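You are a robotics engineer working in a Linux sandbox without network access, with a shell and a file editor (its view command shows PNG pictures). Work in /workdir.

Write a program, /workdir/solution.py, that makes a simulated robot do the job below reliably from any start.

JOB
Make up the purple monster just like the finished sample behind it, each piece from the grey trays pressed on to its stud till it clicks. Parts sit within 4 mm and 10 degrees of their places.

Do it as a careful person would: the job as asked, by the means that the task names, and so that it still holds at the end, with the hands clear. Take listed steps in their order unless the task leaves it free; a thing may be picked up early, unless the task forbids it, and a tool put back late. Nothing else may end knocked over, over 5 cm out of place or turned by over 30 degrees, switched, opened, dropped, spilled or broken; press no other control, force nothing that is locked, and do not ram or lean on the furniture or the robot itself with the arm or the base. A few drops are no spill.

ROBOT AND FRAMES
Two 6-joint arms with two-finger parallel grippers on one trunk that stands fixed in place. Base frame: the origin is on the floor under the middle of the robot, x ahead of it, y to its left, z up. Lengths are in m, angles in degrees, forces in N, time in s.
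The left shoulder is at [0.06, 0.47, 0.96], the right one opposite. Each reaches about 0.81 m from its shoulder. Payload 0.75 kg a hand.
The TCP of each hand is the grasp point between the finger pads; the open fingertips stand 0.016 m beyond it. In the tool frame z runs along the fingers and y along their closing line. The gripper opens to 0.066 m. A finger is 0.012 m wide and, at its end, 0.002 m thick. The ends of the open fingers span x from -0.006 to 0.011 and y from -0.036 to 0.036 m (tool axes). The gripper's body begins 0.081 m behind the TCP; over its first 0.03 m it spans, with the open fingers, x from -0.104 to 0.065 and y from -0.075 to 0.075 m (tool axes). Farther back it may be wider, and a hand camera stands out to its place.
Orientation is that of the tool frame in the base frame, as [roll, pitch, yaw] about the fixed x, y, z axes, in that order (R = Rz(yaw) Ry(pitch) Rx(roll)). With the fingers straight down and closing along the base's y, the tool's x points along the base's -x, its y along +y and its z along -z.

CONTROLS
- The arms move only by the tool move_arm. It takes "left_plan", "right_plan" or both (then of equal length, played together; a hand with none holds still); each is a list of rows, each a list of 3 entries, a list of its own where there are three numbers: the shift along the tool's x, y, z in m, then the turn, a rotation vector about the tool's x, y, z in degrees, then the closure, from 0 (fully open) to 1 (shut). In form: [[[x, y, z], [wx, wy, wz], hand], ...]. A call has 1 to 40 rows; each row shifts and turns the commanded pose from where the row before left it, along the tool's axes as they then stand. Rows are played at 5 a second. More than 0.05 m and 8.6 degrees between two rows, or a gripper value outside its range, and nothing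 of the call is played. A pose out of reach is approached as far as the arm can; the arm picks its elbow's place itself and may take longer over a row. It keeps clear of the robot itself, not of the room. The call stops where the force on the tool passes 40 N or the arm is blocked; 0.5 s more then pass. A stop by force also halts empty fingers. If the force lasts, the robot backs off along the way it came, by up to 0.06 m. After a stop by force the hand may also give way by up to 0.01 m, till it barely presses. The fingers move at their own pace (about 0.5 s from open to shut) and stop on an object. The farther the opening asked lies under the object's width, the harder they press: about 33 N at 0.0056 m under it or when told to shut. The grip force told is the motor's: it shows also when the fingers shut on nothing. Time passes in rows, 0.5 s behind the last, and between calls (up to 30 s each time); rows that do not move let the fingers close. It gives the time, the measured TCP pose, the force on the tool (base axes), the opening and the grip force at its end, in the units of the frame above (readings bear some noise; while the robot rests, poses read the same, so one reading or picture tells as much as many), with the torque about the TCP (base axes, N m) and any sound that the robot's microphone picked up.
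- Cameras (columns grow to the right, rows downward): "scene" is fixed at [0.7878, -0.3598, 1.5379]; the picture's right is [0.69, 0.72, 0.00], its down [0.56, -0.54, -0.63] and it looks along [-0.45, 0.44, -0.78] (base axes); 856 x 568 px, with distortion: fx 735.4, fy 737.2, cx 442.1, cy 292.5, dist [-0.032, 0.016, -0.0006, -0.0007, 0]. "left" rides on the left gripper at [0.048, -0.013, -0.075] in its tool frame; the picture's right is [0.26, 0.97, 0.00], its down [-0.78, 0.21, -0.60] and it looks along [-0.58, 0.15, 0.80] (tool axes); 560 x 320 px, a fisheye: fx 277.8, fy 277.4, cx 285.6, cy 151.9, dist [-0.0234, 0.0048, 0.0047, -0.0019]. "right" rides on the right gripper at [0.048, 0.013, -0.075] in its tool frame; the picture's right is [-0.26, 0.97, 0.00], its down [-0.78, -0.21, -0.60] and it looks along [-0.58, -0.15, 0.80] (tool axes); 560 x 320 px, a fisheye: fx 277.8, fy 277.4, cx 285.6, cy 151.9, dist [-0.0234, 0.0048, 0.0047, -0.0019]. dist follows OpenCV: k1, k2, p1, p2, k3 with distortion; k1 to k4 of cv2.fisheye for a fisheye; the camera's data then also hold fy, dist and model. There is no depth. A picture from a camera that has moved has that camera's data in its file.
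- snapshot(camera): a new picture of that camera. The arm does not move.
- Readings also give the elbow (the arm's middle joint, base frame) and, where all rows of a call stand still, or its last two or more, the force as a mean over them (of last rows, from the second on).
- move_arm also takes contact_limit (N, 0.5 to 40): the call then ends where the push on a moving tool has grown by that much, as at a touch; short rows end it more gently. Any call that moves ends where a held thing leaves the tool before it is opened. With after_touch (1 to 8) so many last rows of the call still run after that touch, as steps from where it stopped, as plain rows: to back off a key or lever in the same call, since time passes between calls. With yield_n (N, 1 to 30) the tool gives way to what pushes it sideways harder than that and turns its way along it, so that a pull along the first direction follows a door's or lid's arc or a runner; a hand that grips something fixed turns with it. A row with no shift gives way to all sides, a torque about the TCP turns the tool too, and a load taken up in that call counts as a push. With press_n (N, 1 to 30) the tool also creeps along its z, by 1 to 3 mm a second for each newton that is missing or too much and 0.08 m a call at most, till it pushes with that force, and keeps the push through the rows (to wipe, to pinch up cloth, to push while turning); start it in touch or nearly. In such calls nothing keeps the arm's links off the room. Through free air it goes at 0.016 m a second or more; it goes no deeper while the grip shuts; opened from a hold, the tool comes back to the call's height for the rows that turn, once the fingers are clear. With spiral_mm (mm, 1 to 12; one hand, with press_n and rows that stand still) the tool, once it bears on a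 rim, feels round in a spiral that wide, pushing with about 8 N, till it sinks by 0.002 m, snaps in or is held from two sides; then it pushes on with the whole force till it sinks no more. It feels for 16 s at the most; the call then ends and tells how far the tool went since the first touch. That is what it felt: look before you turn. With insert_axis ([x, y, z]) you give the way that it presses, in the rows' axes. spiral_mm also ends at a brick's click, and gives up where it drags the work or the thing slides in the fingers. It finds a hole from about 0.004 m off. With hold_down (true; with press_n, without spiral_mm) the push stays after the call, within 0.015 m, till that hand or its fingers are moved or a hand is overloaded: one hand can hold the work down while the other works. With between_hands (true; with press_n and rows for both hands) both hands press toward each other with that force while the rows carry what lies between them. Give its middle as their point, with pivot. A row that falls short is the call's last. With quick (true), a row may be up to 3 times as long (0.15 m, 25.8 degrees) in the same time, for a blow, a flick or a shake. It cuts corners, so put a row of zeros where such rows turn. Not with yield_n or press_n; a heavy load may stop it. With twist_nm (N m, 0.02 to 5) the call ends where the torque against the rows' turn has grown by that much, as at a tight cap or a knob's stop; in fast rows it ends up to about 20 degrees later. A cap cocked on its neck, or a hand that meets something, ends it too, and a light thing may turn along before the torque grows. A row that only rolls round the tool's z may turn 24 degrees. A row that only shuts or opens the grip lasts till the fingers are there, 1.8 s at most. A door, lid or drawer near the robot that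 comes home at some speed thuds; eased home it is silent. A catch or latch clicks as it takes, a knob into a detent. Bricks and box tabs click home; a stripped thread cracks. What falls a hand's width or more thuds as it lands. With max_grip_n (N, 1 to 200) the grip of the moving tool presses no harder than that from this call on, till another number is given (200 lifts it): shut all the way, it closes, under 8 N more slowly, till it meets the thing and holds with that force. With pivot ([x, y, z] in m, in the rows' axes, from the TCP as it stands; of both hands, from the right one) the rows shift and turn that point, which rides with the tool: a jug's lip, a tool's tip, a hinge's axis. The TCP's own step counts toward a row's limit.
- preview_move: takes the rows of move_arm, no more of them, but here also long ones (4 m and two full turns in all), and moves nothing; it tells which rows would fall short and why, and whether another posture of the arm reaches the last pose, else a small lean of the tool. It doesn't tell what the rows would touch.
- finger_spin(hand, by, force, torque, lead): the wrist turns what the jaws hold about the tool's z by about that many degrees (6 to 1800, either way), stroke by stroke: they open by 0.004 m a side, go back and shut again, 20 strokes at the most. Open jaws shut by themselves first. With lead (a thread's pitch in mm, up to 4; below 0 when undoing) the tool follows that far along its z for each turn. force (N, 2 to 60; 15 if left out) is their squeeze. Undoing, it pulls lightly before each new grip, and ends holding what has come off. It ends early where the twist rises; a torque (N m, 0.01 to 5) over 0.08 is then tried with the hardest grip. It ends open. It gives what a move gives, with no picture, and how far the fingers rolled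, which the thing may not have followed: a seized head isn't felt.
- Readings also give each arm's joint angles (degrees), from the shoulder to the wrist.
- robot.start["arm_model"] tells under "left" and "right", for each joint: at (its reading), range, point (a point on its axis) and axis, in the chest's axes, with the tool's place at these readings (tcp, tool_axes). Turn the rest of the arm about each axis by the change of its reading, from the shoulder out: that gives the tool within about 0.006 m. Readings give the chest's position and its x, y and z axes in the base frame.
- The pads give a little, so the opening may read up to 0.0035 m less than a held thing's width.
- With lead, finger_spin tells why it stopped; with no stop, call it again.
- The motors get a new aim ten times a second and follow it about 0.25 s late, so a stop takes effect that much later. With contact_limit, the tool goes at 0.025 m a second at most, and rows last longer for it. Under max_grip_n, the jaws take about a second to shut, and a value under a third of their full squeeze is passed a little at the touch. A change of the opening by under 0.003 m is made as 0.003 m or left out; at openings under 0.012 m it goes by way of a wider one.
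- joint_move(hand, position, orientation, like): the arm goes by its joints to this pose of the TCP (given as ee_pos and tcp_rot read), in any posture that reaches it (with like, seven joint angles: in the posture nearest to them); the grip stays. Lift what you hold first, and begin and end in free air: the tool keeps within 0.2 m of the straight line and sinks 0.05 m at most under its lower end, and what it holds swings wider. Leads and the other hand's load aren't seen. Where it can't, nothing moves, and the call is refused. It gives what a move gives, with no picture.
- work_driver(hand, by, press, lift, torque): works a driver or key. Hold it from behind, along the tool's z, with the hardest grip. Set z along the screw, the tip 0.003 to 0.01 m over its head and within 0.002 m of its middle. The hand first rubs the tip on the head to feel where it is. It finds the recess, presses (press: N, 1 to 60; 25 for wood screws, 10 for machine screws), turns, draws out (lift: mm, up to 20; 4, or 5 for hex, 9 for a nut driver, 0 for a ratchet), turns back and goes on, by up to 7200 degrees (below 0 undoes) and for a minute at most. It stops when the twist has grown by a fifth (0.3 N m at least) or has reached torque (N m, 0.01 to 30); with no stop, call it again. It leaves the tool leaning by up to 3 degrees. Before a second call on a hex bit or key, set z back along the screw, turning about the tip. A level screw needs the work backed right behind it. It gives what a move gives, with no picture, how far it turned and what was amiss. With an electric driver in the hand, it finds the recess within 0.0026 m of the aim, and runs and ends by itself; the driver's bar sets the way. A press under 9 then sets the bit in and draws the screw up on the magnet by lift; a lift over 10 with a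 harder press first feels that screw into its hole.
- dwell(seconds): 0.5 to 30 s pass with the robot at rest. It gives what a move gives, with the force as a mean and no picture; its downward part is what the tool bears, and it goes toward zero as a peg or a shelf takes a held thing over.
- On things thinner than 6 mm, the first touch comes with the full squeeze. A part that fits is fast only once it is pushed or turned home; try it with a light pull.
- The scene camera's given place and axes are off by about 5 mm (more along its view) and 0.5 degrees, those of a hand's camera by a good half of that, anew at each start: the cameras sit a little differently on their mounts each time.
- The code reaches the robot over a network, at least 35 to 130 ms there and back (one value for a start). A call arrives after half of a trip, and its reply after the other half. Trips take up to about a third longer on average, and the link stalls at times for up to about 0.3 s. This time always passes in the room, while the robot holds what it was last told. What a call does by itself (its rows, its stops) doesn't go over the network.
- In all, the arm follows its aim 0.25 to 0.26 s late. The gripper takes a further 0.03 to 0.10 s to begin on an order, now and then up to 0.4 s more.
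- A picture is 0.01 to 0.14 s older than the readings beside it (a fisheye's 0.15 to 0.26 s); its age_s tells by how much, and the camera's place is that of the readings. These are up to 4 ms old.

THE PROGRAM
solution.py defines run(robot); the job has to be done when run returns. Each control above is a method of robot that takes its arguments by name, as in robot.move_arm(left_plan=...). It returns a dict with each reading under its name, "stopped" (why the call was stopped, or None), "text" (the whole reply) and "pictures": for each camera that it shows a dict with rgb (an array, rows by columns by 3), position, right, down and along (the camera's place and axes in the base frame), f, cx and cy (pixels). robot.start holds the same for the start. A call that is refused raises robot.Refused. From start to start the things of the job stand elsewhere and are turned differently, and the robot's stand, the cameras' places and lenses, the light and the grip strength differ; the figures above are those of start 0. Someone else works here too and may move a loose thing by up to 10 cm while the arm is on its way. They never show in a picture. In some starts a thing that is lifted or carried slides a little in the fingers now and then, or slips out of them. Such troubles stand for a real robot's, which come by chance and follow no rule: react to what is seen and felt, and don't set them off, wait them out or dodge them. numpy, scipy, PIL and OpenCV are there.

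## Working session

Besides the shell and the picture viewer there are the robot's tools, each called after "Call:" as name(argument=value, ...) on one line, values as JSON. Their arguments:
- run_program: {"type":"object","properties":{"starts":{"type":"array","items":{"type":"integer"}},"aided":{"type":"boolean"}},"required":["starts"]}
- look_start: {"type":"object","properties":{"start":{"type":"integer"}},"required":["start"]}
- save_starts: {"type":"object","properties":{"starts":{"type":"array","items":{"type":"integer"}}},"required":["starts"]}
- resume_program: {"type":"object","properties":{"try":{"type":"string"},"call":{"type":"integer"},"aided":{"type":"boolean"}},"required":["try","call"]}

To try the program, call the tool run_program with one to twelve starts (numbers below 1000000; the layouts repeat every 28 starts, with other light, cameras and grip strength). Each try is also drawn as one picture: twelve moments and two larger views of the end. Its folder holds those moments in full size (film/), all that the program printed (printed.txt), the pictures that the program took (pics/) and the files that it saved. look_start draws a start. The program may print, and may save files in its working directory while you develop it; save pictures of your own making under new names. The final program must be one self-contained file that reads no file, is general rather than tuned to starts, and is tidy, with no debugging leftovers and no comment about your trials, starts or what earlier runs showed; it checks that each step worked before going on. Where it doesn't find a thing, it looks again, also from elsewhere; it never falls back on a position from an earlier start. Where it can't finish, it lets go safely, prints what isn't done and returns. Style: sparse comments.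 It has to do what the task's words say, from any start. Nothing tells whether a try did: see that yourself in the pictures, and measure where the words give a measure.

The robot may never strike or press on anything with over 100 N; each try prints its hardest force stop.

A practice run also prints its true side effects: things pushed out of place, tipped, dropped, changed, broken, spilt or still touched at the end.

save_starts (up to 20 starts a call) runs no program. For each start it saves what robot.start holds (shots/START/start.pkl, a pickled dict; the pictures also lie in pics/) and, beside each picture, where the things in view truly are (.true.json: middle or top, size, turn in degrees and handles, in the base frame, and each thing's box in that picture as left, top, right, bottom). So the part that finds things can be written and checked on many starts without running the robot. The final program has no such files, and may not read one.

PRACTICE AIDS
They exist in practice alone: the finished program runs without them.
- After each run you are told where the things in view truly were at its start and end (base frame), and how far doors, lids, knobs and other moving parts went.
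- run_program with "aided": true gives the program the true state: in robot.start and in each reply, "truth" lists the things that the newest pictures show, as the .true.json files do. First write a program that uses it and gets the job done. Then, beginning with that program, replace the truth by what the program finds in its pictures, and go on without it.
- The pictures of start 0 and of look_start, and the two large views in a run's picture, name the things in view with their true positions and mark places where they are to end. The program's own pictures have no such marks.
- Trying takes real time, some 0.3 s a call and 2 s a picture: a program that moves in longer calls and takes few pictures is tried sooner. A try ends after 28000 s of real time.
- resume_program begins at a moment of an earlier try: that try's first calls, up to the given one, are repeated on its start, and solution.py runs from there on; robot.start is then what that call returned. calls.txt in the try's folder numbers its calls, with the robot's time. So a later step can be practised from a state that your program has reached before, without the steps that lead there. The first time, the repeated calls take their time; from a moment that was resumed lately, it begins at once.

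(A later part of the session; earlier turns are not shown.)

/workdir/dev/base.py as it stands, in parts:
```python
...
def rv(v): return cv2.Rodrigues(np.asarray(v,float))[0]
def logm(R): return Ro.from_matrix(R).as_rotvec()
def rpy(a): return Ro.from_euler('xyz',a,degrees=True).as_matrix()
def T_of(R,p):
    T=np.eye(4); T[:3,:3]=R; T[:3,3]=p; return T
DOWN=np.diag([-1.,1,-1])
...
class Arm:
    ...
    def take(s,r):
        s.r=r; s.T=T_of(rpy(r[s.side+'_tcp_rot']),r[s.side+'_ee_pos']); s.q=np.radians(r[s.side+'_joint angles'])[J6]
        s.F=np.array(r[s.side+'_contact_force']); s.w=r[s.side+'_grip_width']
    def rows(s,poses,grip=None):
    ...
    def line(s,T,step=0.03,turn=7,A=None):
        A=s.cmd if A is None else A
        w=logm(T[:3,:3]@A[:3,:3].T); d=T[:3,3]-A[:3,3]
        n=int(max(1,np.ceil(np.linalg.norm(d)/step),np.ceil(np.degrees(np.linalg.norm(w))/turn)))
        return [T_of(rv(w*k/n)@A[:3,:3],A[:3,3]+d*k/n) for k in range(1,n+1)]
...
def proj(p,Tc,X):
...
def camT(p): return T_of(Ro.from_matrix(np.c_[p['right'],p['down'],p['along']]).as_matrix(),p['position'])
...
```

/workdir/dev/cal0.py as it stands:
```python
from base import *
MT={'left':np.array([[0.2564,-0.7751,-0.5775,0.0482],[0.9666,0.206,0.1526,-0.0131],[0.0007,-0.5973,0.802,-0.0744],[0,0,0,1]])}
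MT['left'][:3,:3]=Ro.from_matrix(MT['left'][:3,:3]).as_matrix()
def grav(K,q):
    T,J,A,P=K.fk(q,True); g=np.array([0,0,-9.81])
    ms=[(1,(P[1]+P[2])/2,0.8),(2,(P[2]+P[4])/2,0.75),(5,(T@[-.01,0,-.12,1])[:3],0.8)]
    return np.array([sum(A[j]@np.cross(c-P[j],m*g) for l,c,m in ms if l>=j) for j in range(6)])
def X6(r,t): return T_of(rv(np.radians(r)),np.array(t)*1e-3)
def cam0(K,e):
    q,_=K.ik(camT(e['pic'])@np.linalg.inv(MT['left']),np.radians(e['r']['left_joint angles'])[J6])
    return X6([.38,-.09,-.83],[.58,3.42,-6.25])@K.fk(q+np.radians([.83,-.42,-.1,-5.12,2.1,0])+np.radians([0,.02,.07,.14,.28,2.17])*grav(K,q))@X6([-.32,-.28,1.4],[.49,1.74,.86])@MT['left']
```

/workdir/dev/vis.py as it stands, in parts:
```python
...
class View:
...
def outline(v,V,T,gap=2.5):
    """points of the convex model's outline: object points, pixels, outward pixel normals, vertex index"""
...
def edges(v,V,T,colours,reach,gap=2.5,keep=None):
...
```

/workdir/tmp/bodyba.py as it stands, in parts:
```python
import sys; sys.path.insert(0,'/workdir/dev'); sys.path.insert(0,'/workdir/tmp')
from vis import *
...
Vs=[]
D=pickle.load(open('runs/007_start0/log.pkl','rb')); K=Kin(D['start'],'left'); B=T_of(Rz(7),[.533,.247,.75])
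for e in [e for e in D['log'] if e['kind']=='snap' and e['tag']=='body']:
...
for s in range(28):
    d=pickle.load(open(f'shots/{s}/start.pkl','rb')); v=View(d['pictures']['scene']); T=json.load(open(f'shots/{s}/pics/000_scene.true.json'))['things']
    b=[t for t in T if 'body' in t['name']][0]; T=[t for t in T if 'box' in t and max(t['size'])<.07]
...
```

View /workdir/tmp/z.png

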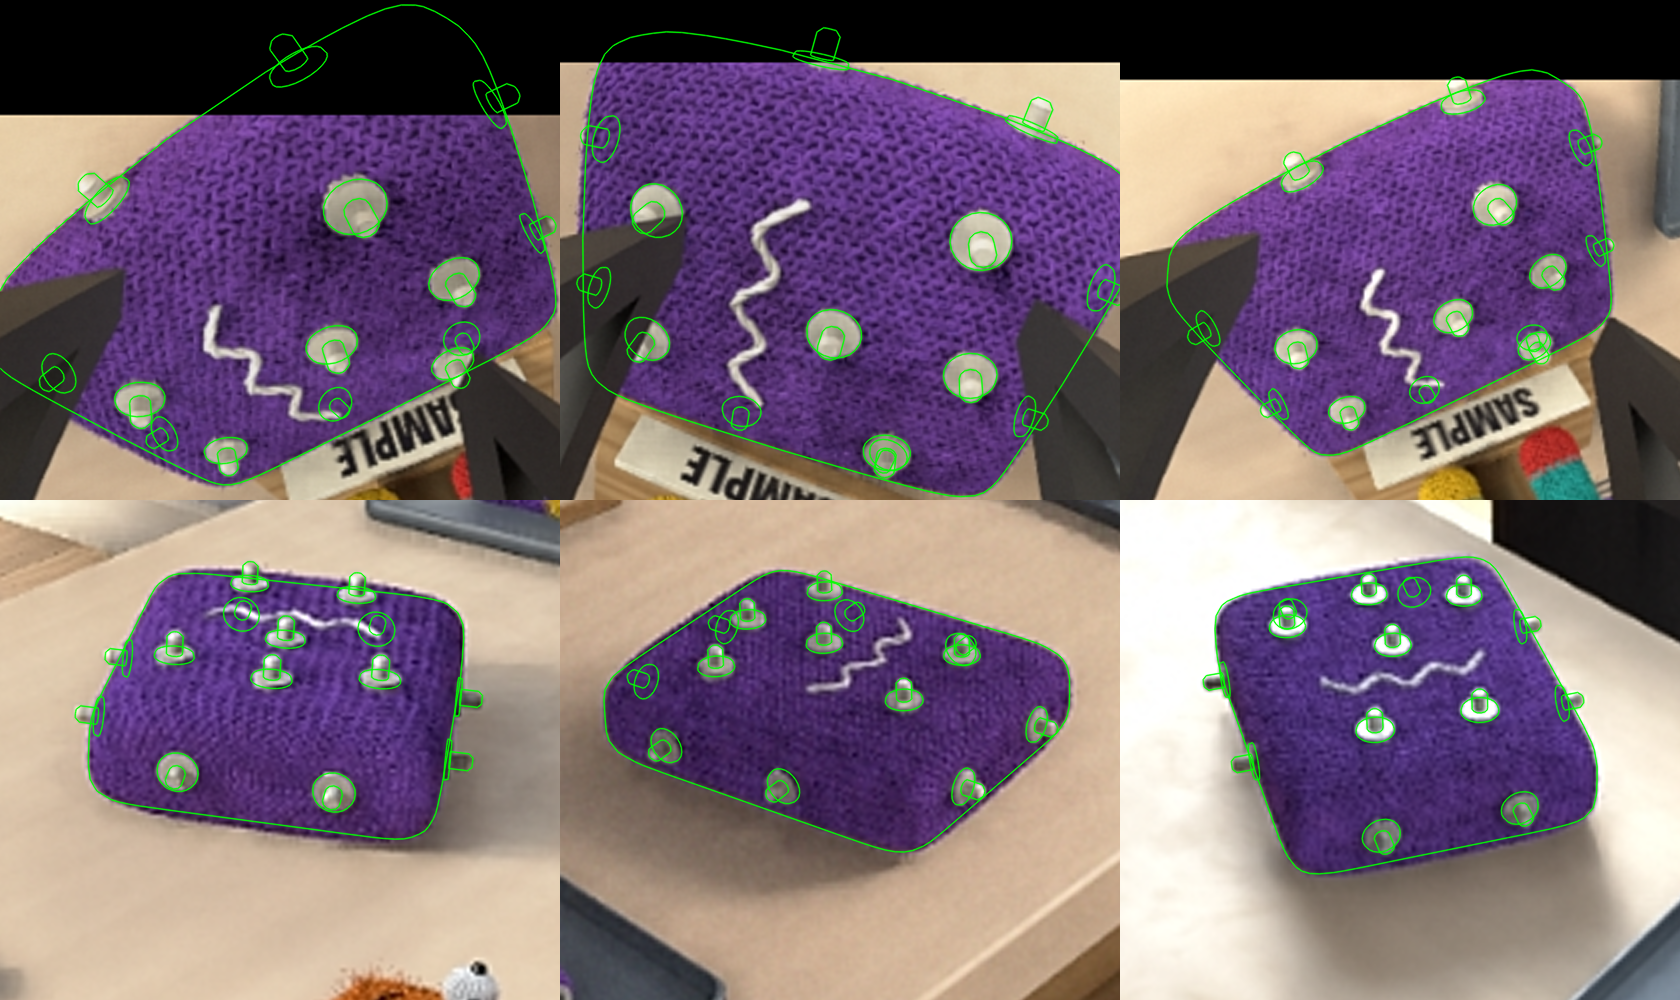

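```bash
cd /workdir
cat > tmp/z.py <<'E'
import sys; sys.path.insert(0,'/workdir/dev')
from vis import *
D=pickle.load(open('runs/007_start0/log.pkl','rb'))
S=[e for e in D['log'] if e['kind']=='snap' and e['tag']=='finger']
def f(i):
    im=(255*(S[i]['pic']['rgb'][40:,:,::-1]/255)**.6).astype(np.uint8); im=cv2.resize(im,None,fx=2.5,fy=2.5,interpolation=cv2.INTER_CUBIC)
    for x in range(0,560,50): cv2.line(im,(int(x*2.5),0),(int(x*2.5),700),(0,200,0)); cv2.putText(im,str(x),(int(x*2.5)+2,12),0,.45,(0,0,255))
    for y in range(50,320,50): cv2.line(im,(0,int((y-40)*2.5)),(1400,int((y-40)*2.5)),(0,200,0)); cv2.putText(im,str(y),(2,int((y-40)*2.5)-2),0,.45,(0,0,255))
    return im
cv2.imwrite('tmp/z.png',np.vstack([f(0),f(3)]))
E
python3 tmp/z.py
```

```text
(no output)
```

View /workdir/tmp/z.png

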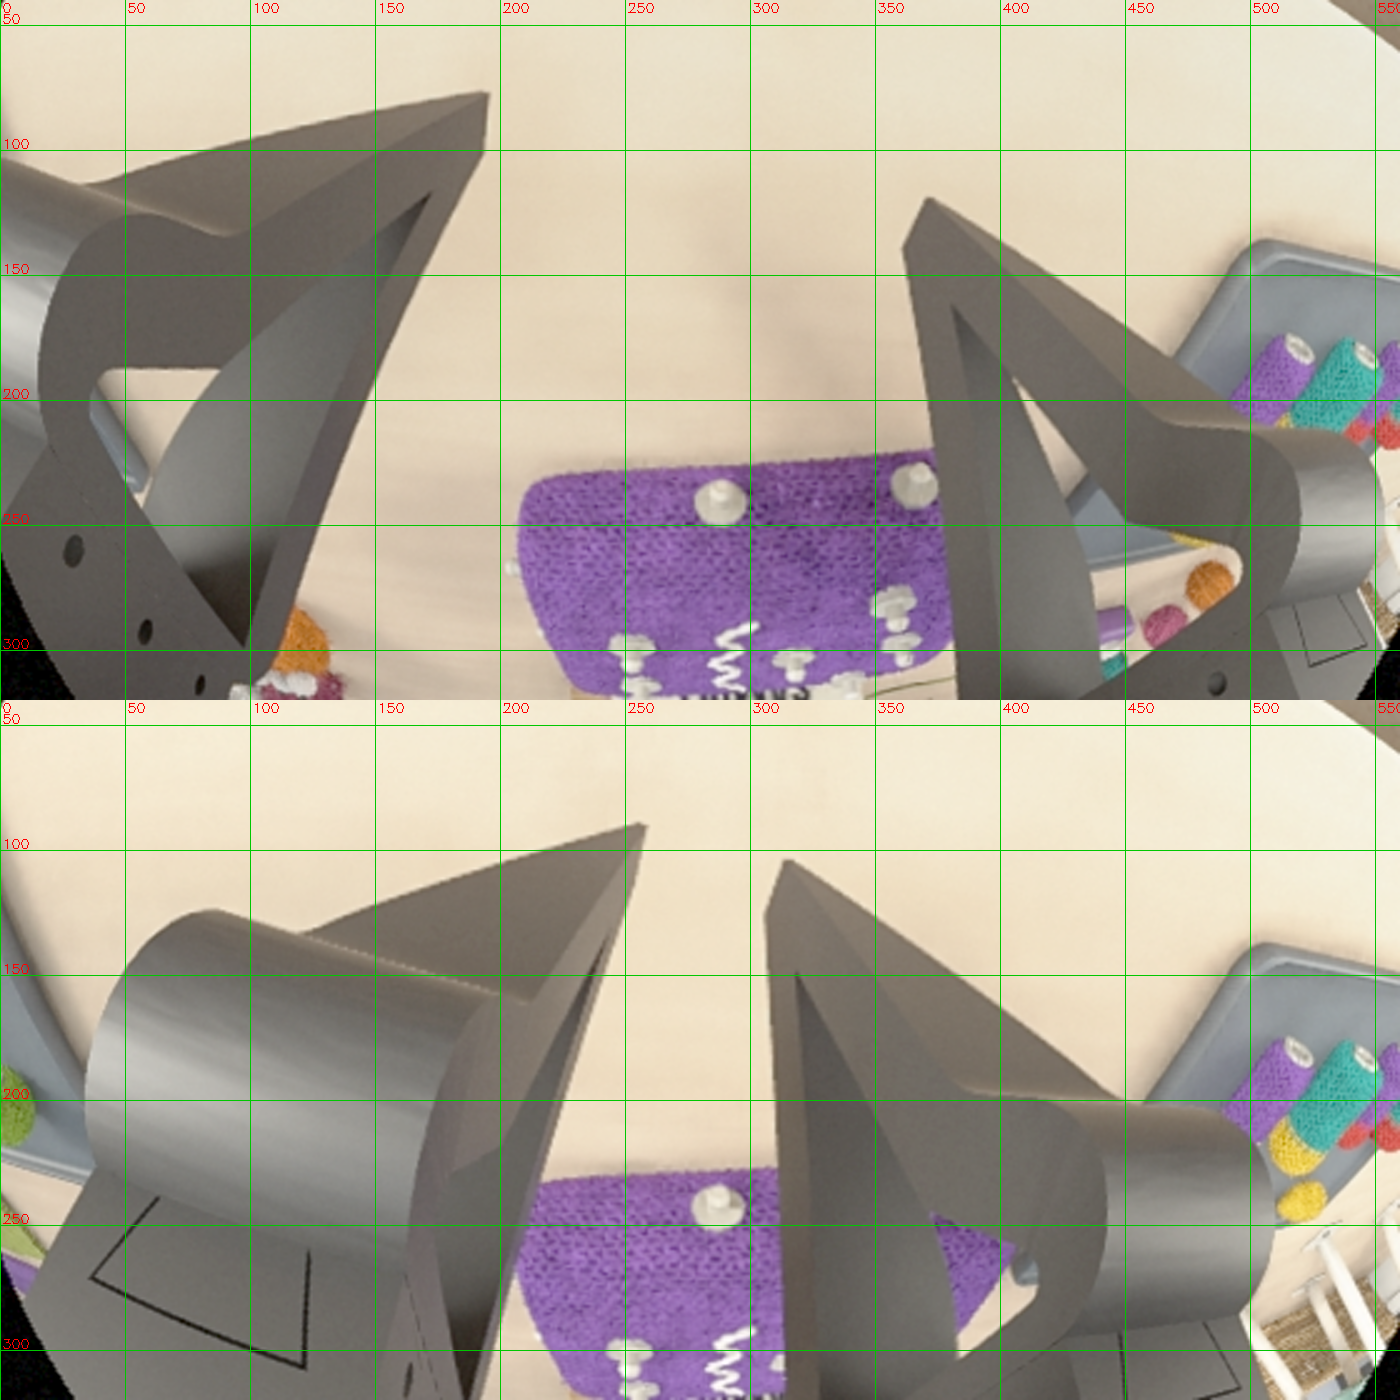

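```bash
cd /workdir; cat > tmp/fing.py <<'E'
import sys; sys.path.insert(0,'/workdir/dev'); sys.path.insert(0,'/workdir/tmp')
from vis import *
np.set_printoptions(precision=2)
names='xt1 xt0 zt ty xb1 xb0 by yi yib'.split()
P=np.array([6,-6,16,2,28,-22,22,0,0.])
def blade(P,w,s):
    p=dict(zip(names,P))
    V=[(x,y,p['zt']) for x in(p['xt1'],p['xt0']) for y in(p['yi'],p['ty'])]+[(x,y,-45) for x in(p['xb1'],p['xb0']) for y in(p['yib'],p['by'])]
    V=np.array(V)*1e-3; V[:,1]=s*(V[:,1]+w/2); return V
def mk(pic,r,side,grp):
    v=View(pic); v.w_=r[side+'_grip_width']; v.C0=np.linalg.inv(T_of(rpy(r[side+'_tcp_rot']),r[side+'_ee_pos']))@v.T; v.grp=grp; v.side=side
    g=v.rgb.max(2); v.cache['white']=((g<0.5)&(v.hsv[...,1]<.35)).astype(np.uint8); return v
Vs=[]
D=pickle.load(open('runs/007_start0/log.pkl','rb'))
for e in [e for e in D['log'] if e['kind']=='snap' and e['tag']=='finger'][:4]: Vs.append(mk(e['pic'],e['r'],'left',0))
for s in range(28):
    d=pickle.load(open(f'shots/{s}/start.pkl','rb'))
    for k,c in enumerate(('left','right')): Vs.append(mk(d['pictures'][c],d,c,2*s+k))
for v in Vs[4:16]: print(v.side,v.C0[:3,3]*1e3,np.degrees(logm(v.C0[:3,:3])))
G=np.zeros((56,6))
def C(v): return T_of(rv(G[v.grp,:3])@v.C0[:3,:3],v.C0[:3,3]+G[v.grp,3:])
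for it in range(12):
    n=len(P)+G.size; H=np.zeros((n,n)); g=np.zeros(n); rs=[]
    for v in Vs:
        Cv=C(v); T=np.linalg.inv(Cv); v.E=[]
        for s in(-1,1):
            V=blade(P,v.w_,s); X,M,E,ti=edges(v,V,T,['white'],12 if it<6 else 3,gap=2,keep=lambda X:X[:,2]>-.022)
            if not len(X): continue
            v.E.append(E); Mw=M@Cv[:3,:3].T; Dw=X-Cv[:3,3]; sc=v.f/np.linalg.norm(Dw,axis=1)
            r=(Mw*Dw).sum(1)*sc; w=1/(1+(r/(3 if it<6 else .5))**2); rs.append(r)
            a=(X[:,2]-V[4,2])/(V[0,2]-V[4,2]); lo=V[:4]*0
            Wt=[]
            for x,aa in zip(X,a):
                Q=V[:4]*aa+V[4:]*(1-aa); u=np.clip((x[0]-Q[0,0])/(Q[2,0]-Q[0,0]),0,1); t=np.clip((x[1]-Q[0,1])/(Q[1,1]-Q[0,1]),0,1)
                b=np.array([(1-u)*(1-t),(1-u)*t,u*(1-t),u*t]); Wt.append(np.r_[b*aa,b*(1-aa)])
            Wt=np.array(Wt)
            J=np.c_[np.stack([((Wt@(blade(P+e,v.w_,s)-V))*Mw).sum(1) for e in np.eye(len(P))],1),np.cross(Mw,Dw),-Mw]*sc[:,None]
            ix=np.r_[:len(P),len(P)+6*v.grp:len(P)+6*v.grp+6]; H[np.ix_(ix,ix)]+=J.T@(J*w[:,None]); g[ix]+=J.T@(w*r)
    ix=np.arange(len(P),n); w=np.tile(1/np.array([.004]*3+[.002]*3)**2,56); H[ix,ix]+=w; g[ix]+=w*G.ravel()
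    ix=np.arange(len(P)); H[ix,ix]+=1
    d=-np.linalg.solve(H,g); P=P+d[:len(P)]; G+=d[len(P):].reshape(-1,6); r=np.concatenate(rs); print(it,len(r),np.median(np.abs(r)))
print(dict(zip(names,P.round(2).tolist())))
print('start0',np.degrees(G[:2,:3]),G[:2,3:]*1e3); print('sd',np.degrees(G[:,:3]).std(0),G[:,3:].std(0)*1e3,'max',np.abs(G[:,3:]).max(0)*1e3)
ims=[]
for i in (0,3,5,4+22,4+33,4+46):
    v=Vs[i]; T=np.linalg.inv(C(v)); im=v.p['rgb'][:,:,::-1].copy()
    for s in(-1,1): cv2.polylines(im,[(outline(v,blade(P,v.w_,s),T)[1]*8).astype(np.int32)],True,(0,255,0),1,cv2.LINE_AA,3)
    ims.append(im)
cv2.imwrite('tmp/z.png',np.vstack([np.hstack(ims[:3]),np.hstack(ims[3:])]))
E
time python3 tmp/fing.py
```

```text
left [ 48.33 -13.33 -74.49] [-31.13 -24.09  72.41]
right [ 48.81  11.82 -75.05] [-25.66 -33.55 100.76]
left [ 47.92 -12.56 -74.23] [-31.21 -24.05  72.49]
right [ 47.64  13.39 -75.02] [-25.72 -33.4  100.87]
left [ 48.6  -13.13 -74.47] [-31.03 -24.02  72.46]
right [ 49.    11.74 -75.13] [-25.56 -33.36 100.81]
left [ 48.13 -12.36 -74.46] [-31.21 -24.09  72.34]
right [ 47.97  13.85 -75.24] [-25.67 -33.41 100.71]
left [ 48.33 -12.62 -74.31] [-31.19 -23.99  72.43]
right [ 48.61  13.23 -75.24] [-25.82 -33.37 100.76]
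left [ 48.37 -13.03 -74.05] [-31.08 -23.87  72.38]
right [ 48.98  11.79 -75.35] [-25.68 -33.24 100.75]
0 10384 4.892038716329388
1 11693 1.5171466349306661
2 12286 0.24215160473547892
3 12449 0.1459610238323587
4 12489 0.138416307803293
5 12510 0.13690350081312386
6 12068 0.12919465717208395
7 12006 0.09733162502286227
8 12013 0.09428220123517882
9 12007 0.09321417835396607
10 12002 0.09304759243280933
11 11996 0.0931415149234256
{'xt1': 7.85, 'xt0': -1.96, 'zt': 16.89, 'ty': 2.38, 'xb1': 20.72, 'xb0': -23.67, 'by': 27.84, 'yi': 0.11, 'yib': 5.99}
start0 [[-0.32  0.07 -0.09]
 [-0.14 -0.08  0.15]] [[ 0.01  1.63  1.59]
 [-1.13  3.39 -1.52]]
sd [0.11 0.1  0.18] [2.15 1.62 2.93] max [6.1  4.28 7.12]
real	0m6.931s
user	0m6.778s
sys	0m0.359s
```

View /workdir/tmp/z.png

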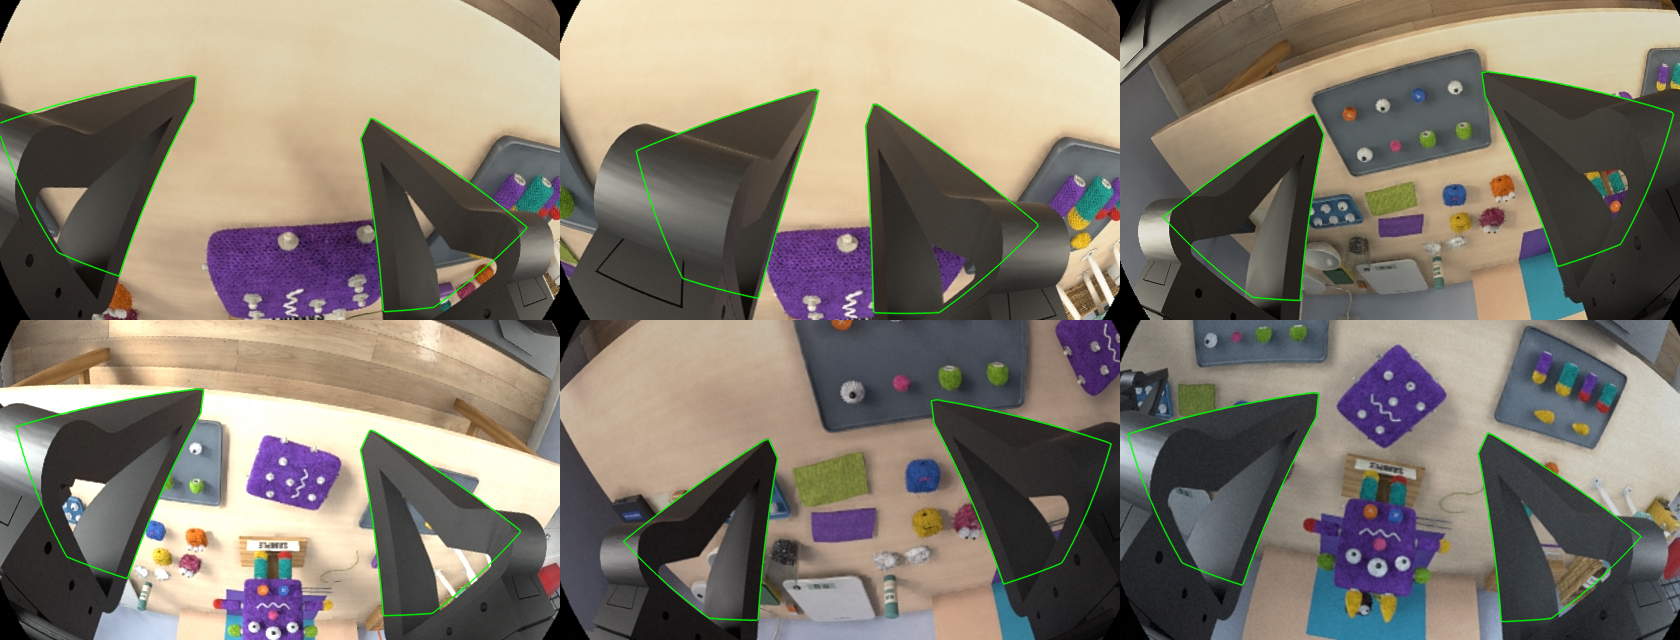

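```bash
cd /workdir
cat > tmp/z.py <<'E'
import sys; sys.path.insert(0,'/workdir/dev')
from vis import *
import json
xs=np.arange(0.80,0.10,-.0033); ys=np.arange(0.72,-0.38,-.0033); Y,X=np.meshgrid(ys,xs); ims=[]
for s in range(28):
    d=pickle.load(open(f'shots/{s}/start.pkl','rb')); p=d['pictures']['scene']
    U=proj(p,camT(p),np.c_[X.ravel(),Y.ravel(),np.full(X.size,.755)]).reshape(*X.shape,2).astype(np.float32)
    im=cv2.remap(cv2.GaussianBlur(p['rgb'][:,:,::-1],(0,0),.8),U[...,0],U[...,1],cv2.INTER_LINEAR)
    px=lambda x,y:(int((0.72-y)/.0033),int((0.8-x)/.0033))
    for r in(.6,.75): cv2.circle(im,px(.06,-.47),int(r/.0033),(0,0,255))
    cv2.circle(im,px(.06,.47),int(.6/.0033),(0,200,0))
    cv2.putText(im,str(s),(3,15),0,.55,(0,255,255),2); ims.append(im)
ims+=[ims[0]*0]*2
cv2.imwrite('tmp/z.png',np.vstack([np.hstack(ims[k:k+5]) for k in range(0,30,5)]))
E
python3 tmp/z.py
```

```text
(no output)
```

View /workdir/tmp/z.png

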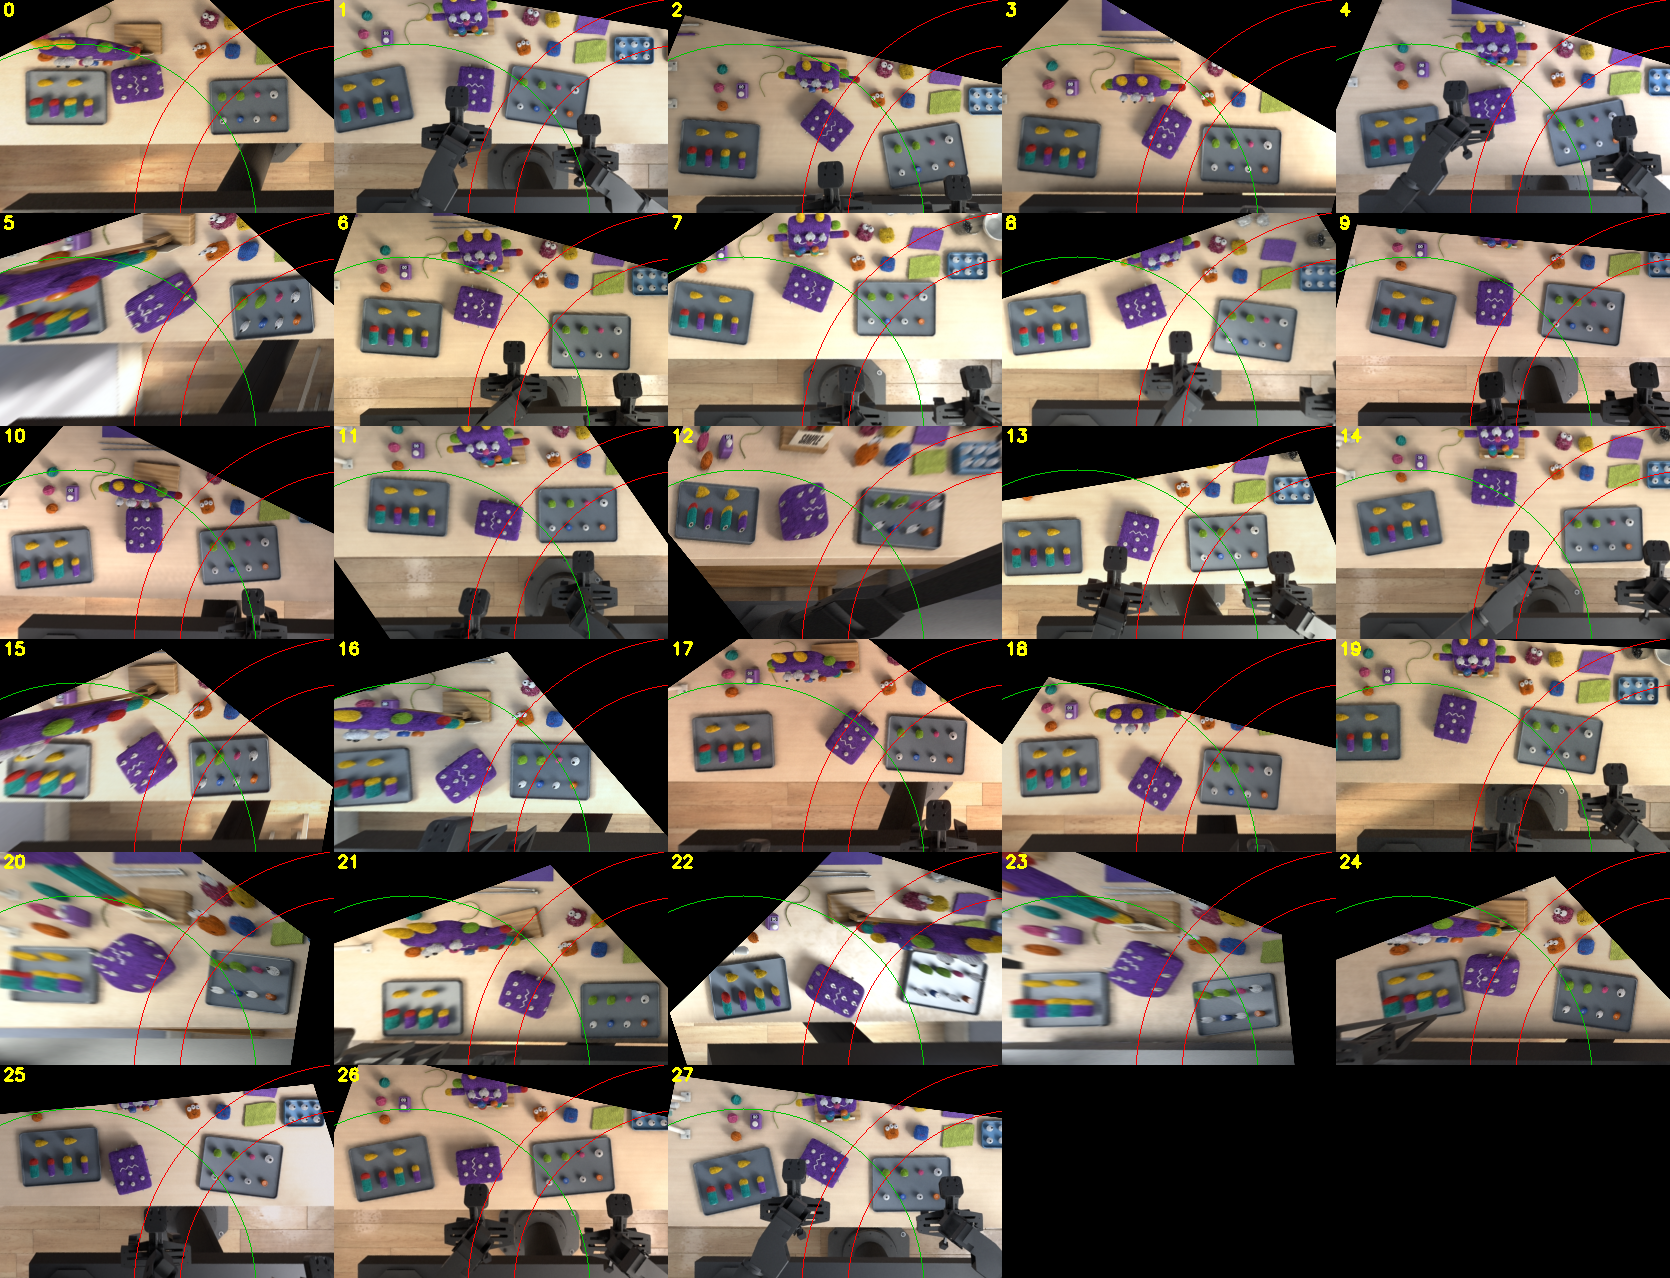

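```bash
cd /workdir; ls; ls dev tmp runs; cat dev/base.py
```

```text
dev
pics
runs
shots
solution.py
start0
tmp
dev:
__pycache__
base.py
cal0.py
vis.py

runs:
002_start1
004_start0
005_start0
006_start0
007_start0

tmp:
a1.py
a2.py
a3.py
a4.py
ba.py
bodyba.py
camerr.py
col.py
fing.py
plot.py
sheet.py
sheet0.png
sheet12.png
sheet16.png
sheet20.png
sheet24.png
sheet4.png
sheet8.png
z.png
z.py
import numpy as np, cv2, pickle, time
from scipy.spatial.transform import Rotation as Ro
np.set_printoptions(precision=4,suppress=True,linewidth=200)
def rv(v): return cv2.Rodrigues(np.asarray(v,float))[0]
def logm(R): return Ro.from_matrix(R).as_rotvec()
def rpy(a): return Ro.from_euler('xyz',a,degrees=True).as_matrix()
def T_of(R,p):
    T=np.eye(4); T[:3,:3]=R; T[:3,3]=p; return T
DOWN=np.diag([-1.,1,-1])
def Rz(d): return rv([0,0,np.radians(d)])
def Ry(d): return rv([0,np.radians(d),0])
def Rx(d): return rv([np.radians(d),0,0])
J6=[0,1,3,4,5,6]
class Kin:
    def __init__(s,start,side):
        m=start['arm_model'][side]
        c=np.array([0,0,0.96])
        s.q0=np.radians(m['at'])[J6]; s.pt=np.array(m['point'])[J6]+c; s.ax=np.array(m['axis'])[J6]
        s.ax/=np.linalg.norm(s.ax,axis=1)[:,None]
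        s.lim=np.radians(m['range'])[J6]
        s.T0=T_of(Ro.from_matrix(np.array(m['tool_axes']).T).as_matrix(),np.array(m['tcp'])+c)
    def fk(s,q,jac=False):
        T=np.eye(4); A=[];P=[]
        for j in range(6):
            A.append(T[:3,:3]@s.ax[j]); P.append(T[:3,:3]@s.pt[j]+T[:3,3])
            R=rv(s.ax[j]*(q[j]-s.q0[j])); T=T@T_of(R,s.pt[j]-R@s.pt[j])
        T=T@s.T0
        if not jac: return T
        A=np.array(A);P=np.array(P)
        return T,np.vstack([np.cross(A,T[:3,3]-P).T,A.T]),A,P
    def ik(s,T,q):
        q=np.array(q,float)
        for i in range(60):
            F,J,_,_=s.fk(q,True)
            e=np.r_[T[:3,3]-F[:3,3],0.2*logm(T[:3,:3]@F[:3,:3].T)]
            if np.linalg.norm(e)<1e-6: break
            J[3:]*=0.2
            d=np.linalg.solve(J.T@J+1e-6*np.eye(6),J.T@e)
            q+=d*min(1,0.3/np.abs(d).max())
        return q,np.linalg.norm(e)
class Arm:
    def __init__(s,robot,side,log):
        s.robot=robot; s.side=side; s.kin=Kin(robot.start,side); s.log=log; s.grip=0
        s.take(robot.start); s.cmd=s.T.copy()
    def take(s,r):
        s.r=r; s.T=T_of(rpy(r[s.side+'_tcp_rot']),r[s.side+'_ee_pos']); s.q=np.radians(r[s.side+'_joint angles'])[J6]
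        s.F=np.array(r[s.side+'_contact_force']); s.w=r[s.side+'_grip_width']
    def rows(s,poses,grip=None):
        out=[]; C=s.cmd
        for T in poses:
            D=np.linalg.inv(C)@T
            out.append([D[:3,3].tolist(),np.degrees(logm(D[:3,:3])).tolist(),float(s.grip if grip is None else grip)]); C=T
        return out
    def line(s,T,step=0.03,turn=7,A=None):
        A=s.cmd if A is None else A
        w=logm(T[:3,:3]@A[:3,:3].T); d=T[:3,3]-A[:3,3]
        n=int(max(1,np.ceil(np.linalg.norm(d)/step),np.ceil(np.degrees(np.linalg.norm(w))/turn)))
        return [T_of(rv(w*k/n)@A[:3,:3],A[:3,3]+d*k/n) for k in range(1,n+1)]
    def play(s,poses,grip=None,**kw):
        if grip is not None: s.grip=grip
        for k in range(0,len(poses),40):
            P=poses[k:k+40]
            r=s.robot.move_arm(**{s.side+'_plan':s.rows(P)},**kw); s.take(r); s.cmd=P[-1].copy()
            s.log.append(dict(kind='move',side=s.side,cmd=s.cmd.copy(),r={k:v for k,v in r.items() if k!='pictures'}))
            if r['stopped']: print('STOPPED',r['stopped']); s.cmd=s.T.copy(); break
        return r
    def go(s,T,settle=1,step=0.03,**kw): return s.play(s.line(T,step)+[T]*settle,**kw)
    def snap(s,cam=None,tag=''):
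        cam=cam or s.side
        r=s.robot.snapshot(camera=cam)
        s.log.append(dict(kind='snap',side=s.side,cam=cam,tag=tag,cmd=s.cmd.copy(),r={k:v for k,v in s.r.items() if k!='pictures'},pic=r['pictures'][cam],truth=r.get('truth')))
        return r['pictures'][cam]
def proj(p,Tc,X):
    Y=(np.atleast_2d(X)-Tc[:3,3])@Tc[:3,:3]; k=p['dist']
    if p['model']=='fisheye':
        r=np.hypot(Y[:,0],Y[:,1])+1e-12; th=np.arctan2(r,Y[:,2])
        d=th*(1+k[0]*th**2+k[1]*th**4+k[2]*th**6+k[3]*th**8)/r
        return np.c_[p['cx']+p['f']*Y[:,0]*d,p['cy']+p['fy']*Y[:,1]*d]
    x=Y[:,0]/Y[:,2];y=Y[:,1]/Y[:,2];r2=x*x+y*y;d=1+k[0]*r2+k[1]*r2*r2
    xd=x*d+2*k[2]*x*y+k[3]*(r2+2*x*x); yd=y*d+k[2]*(r2+2*y*y)+2*k[3]*x*y
    return np.c_[p['cx']+p['f']*xd,p['cy']+p['fy']*yd]
def camT(p): return T_of(Ro.from_matrix(np.c_[p['right'],p['down'],p['along']]).as_matrix(),p['position'])
def read_q(kin,r,side):
    q0=np.radians(r[side+'_joint angles'])[J6]; T=T_of(rpy(r[side+'_tcp_rot']),r[side+'_ee_pos']); q=q0.copy()
    for i in range(2):
        F,J,_,_=kin.fk(q,True); w=np.r_[[1/1e-4]*3,[1/1.7e-3]*9]
        e=np.r_[T[:3,3]-F[:3,3],logm(T[:3,:3]@F[:3,:3].T),q0-q]
        q=q+np.linalg.lstsq(np.vstack([J,np.eye(6)])*w[:,None],e*w,rcond=None)[0]
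    return q
```

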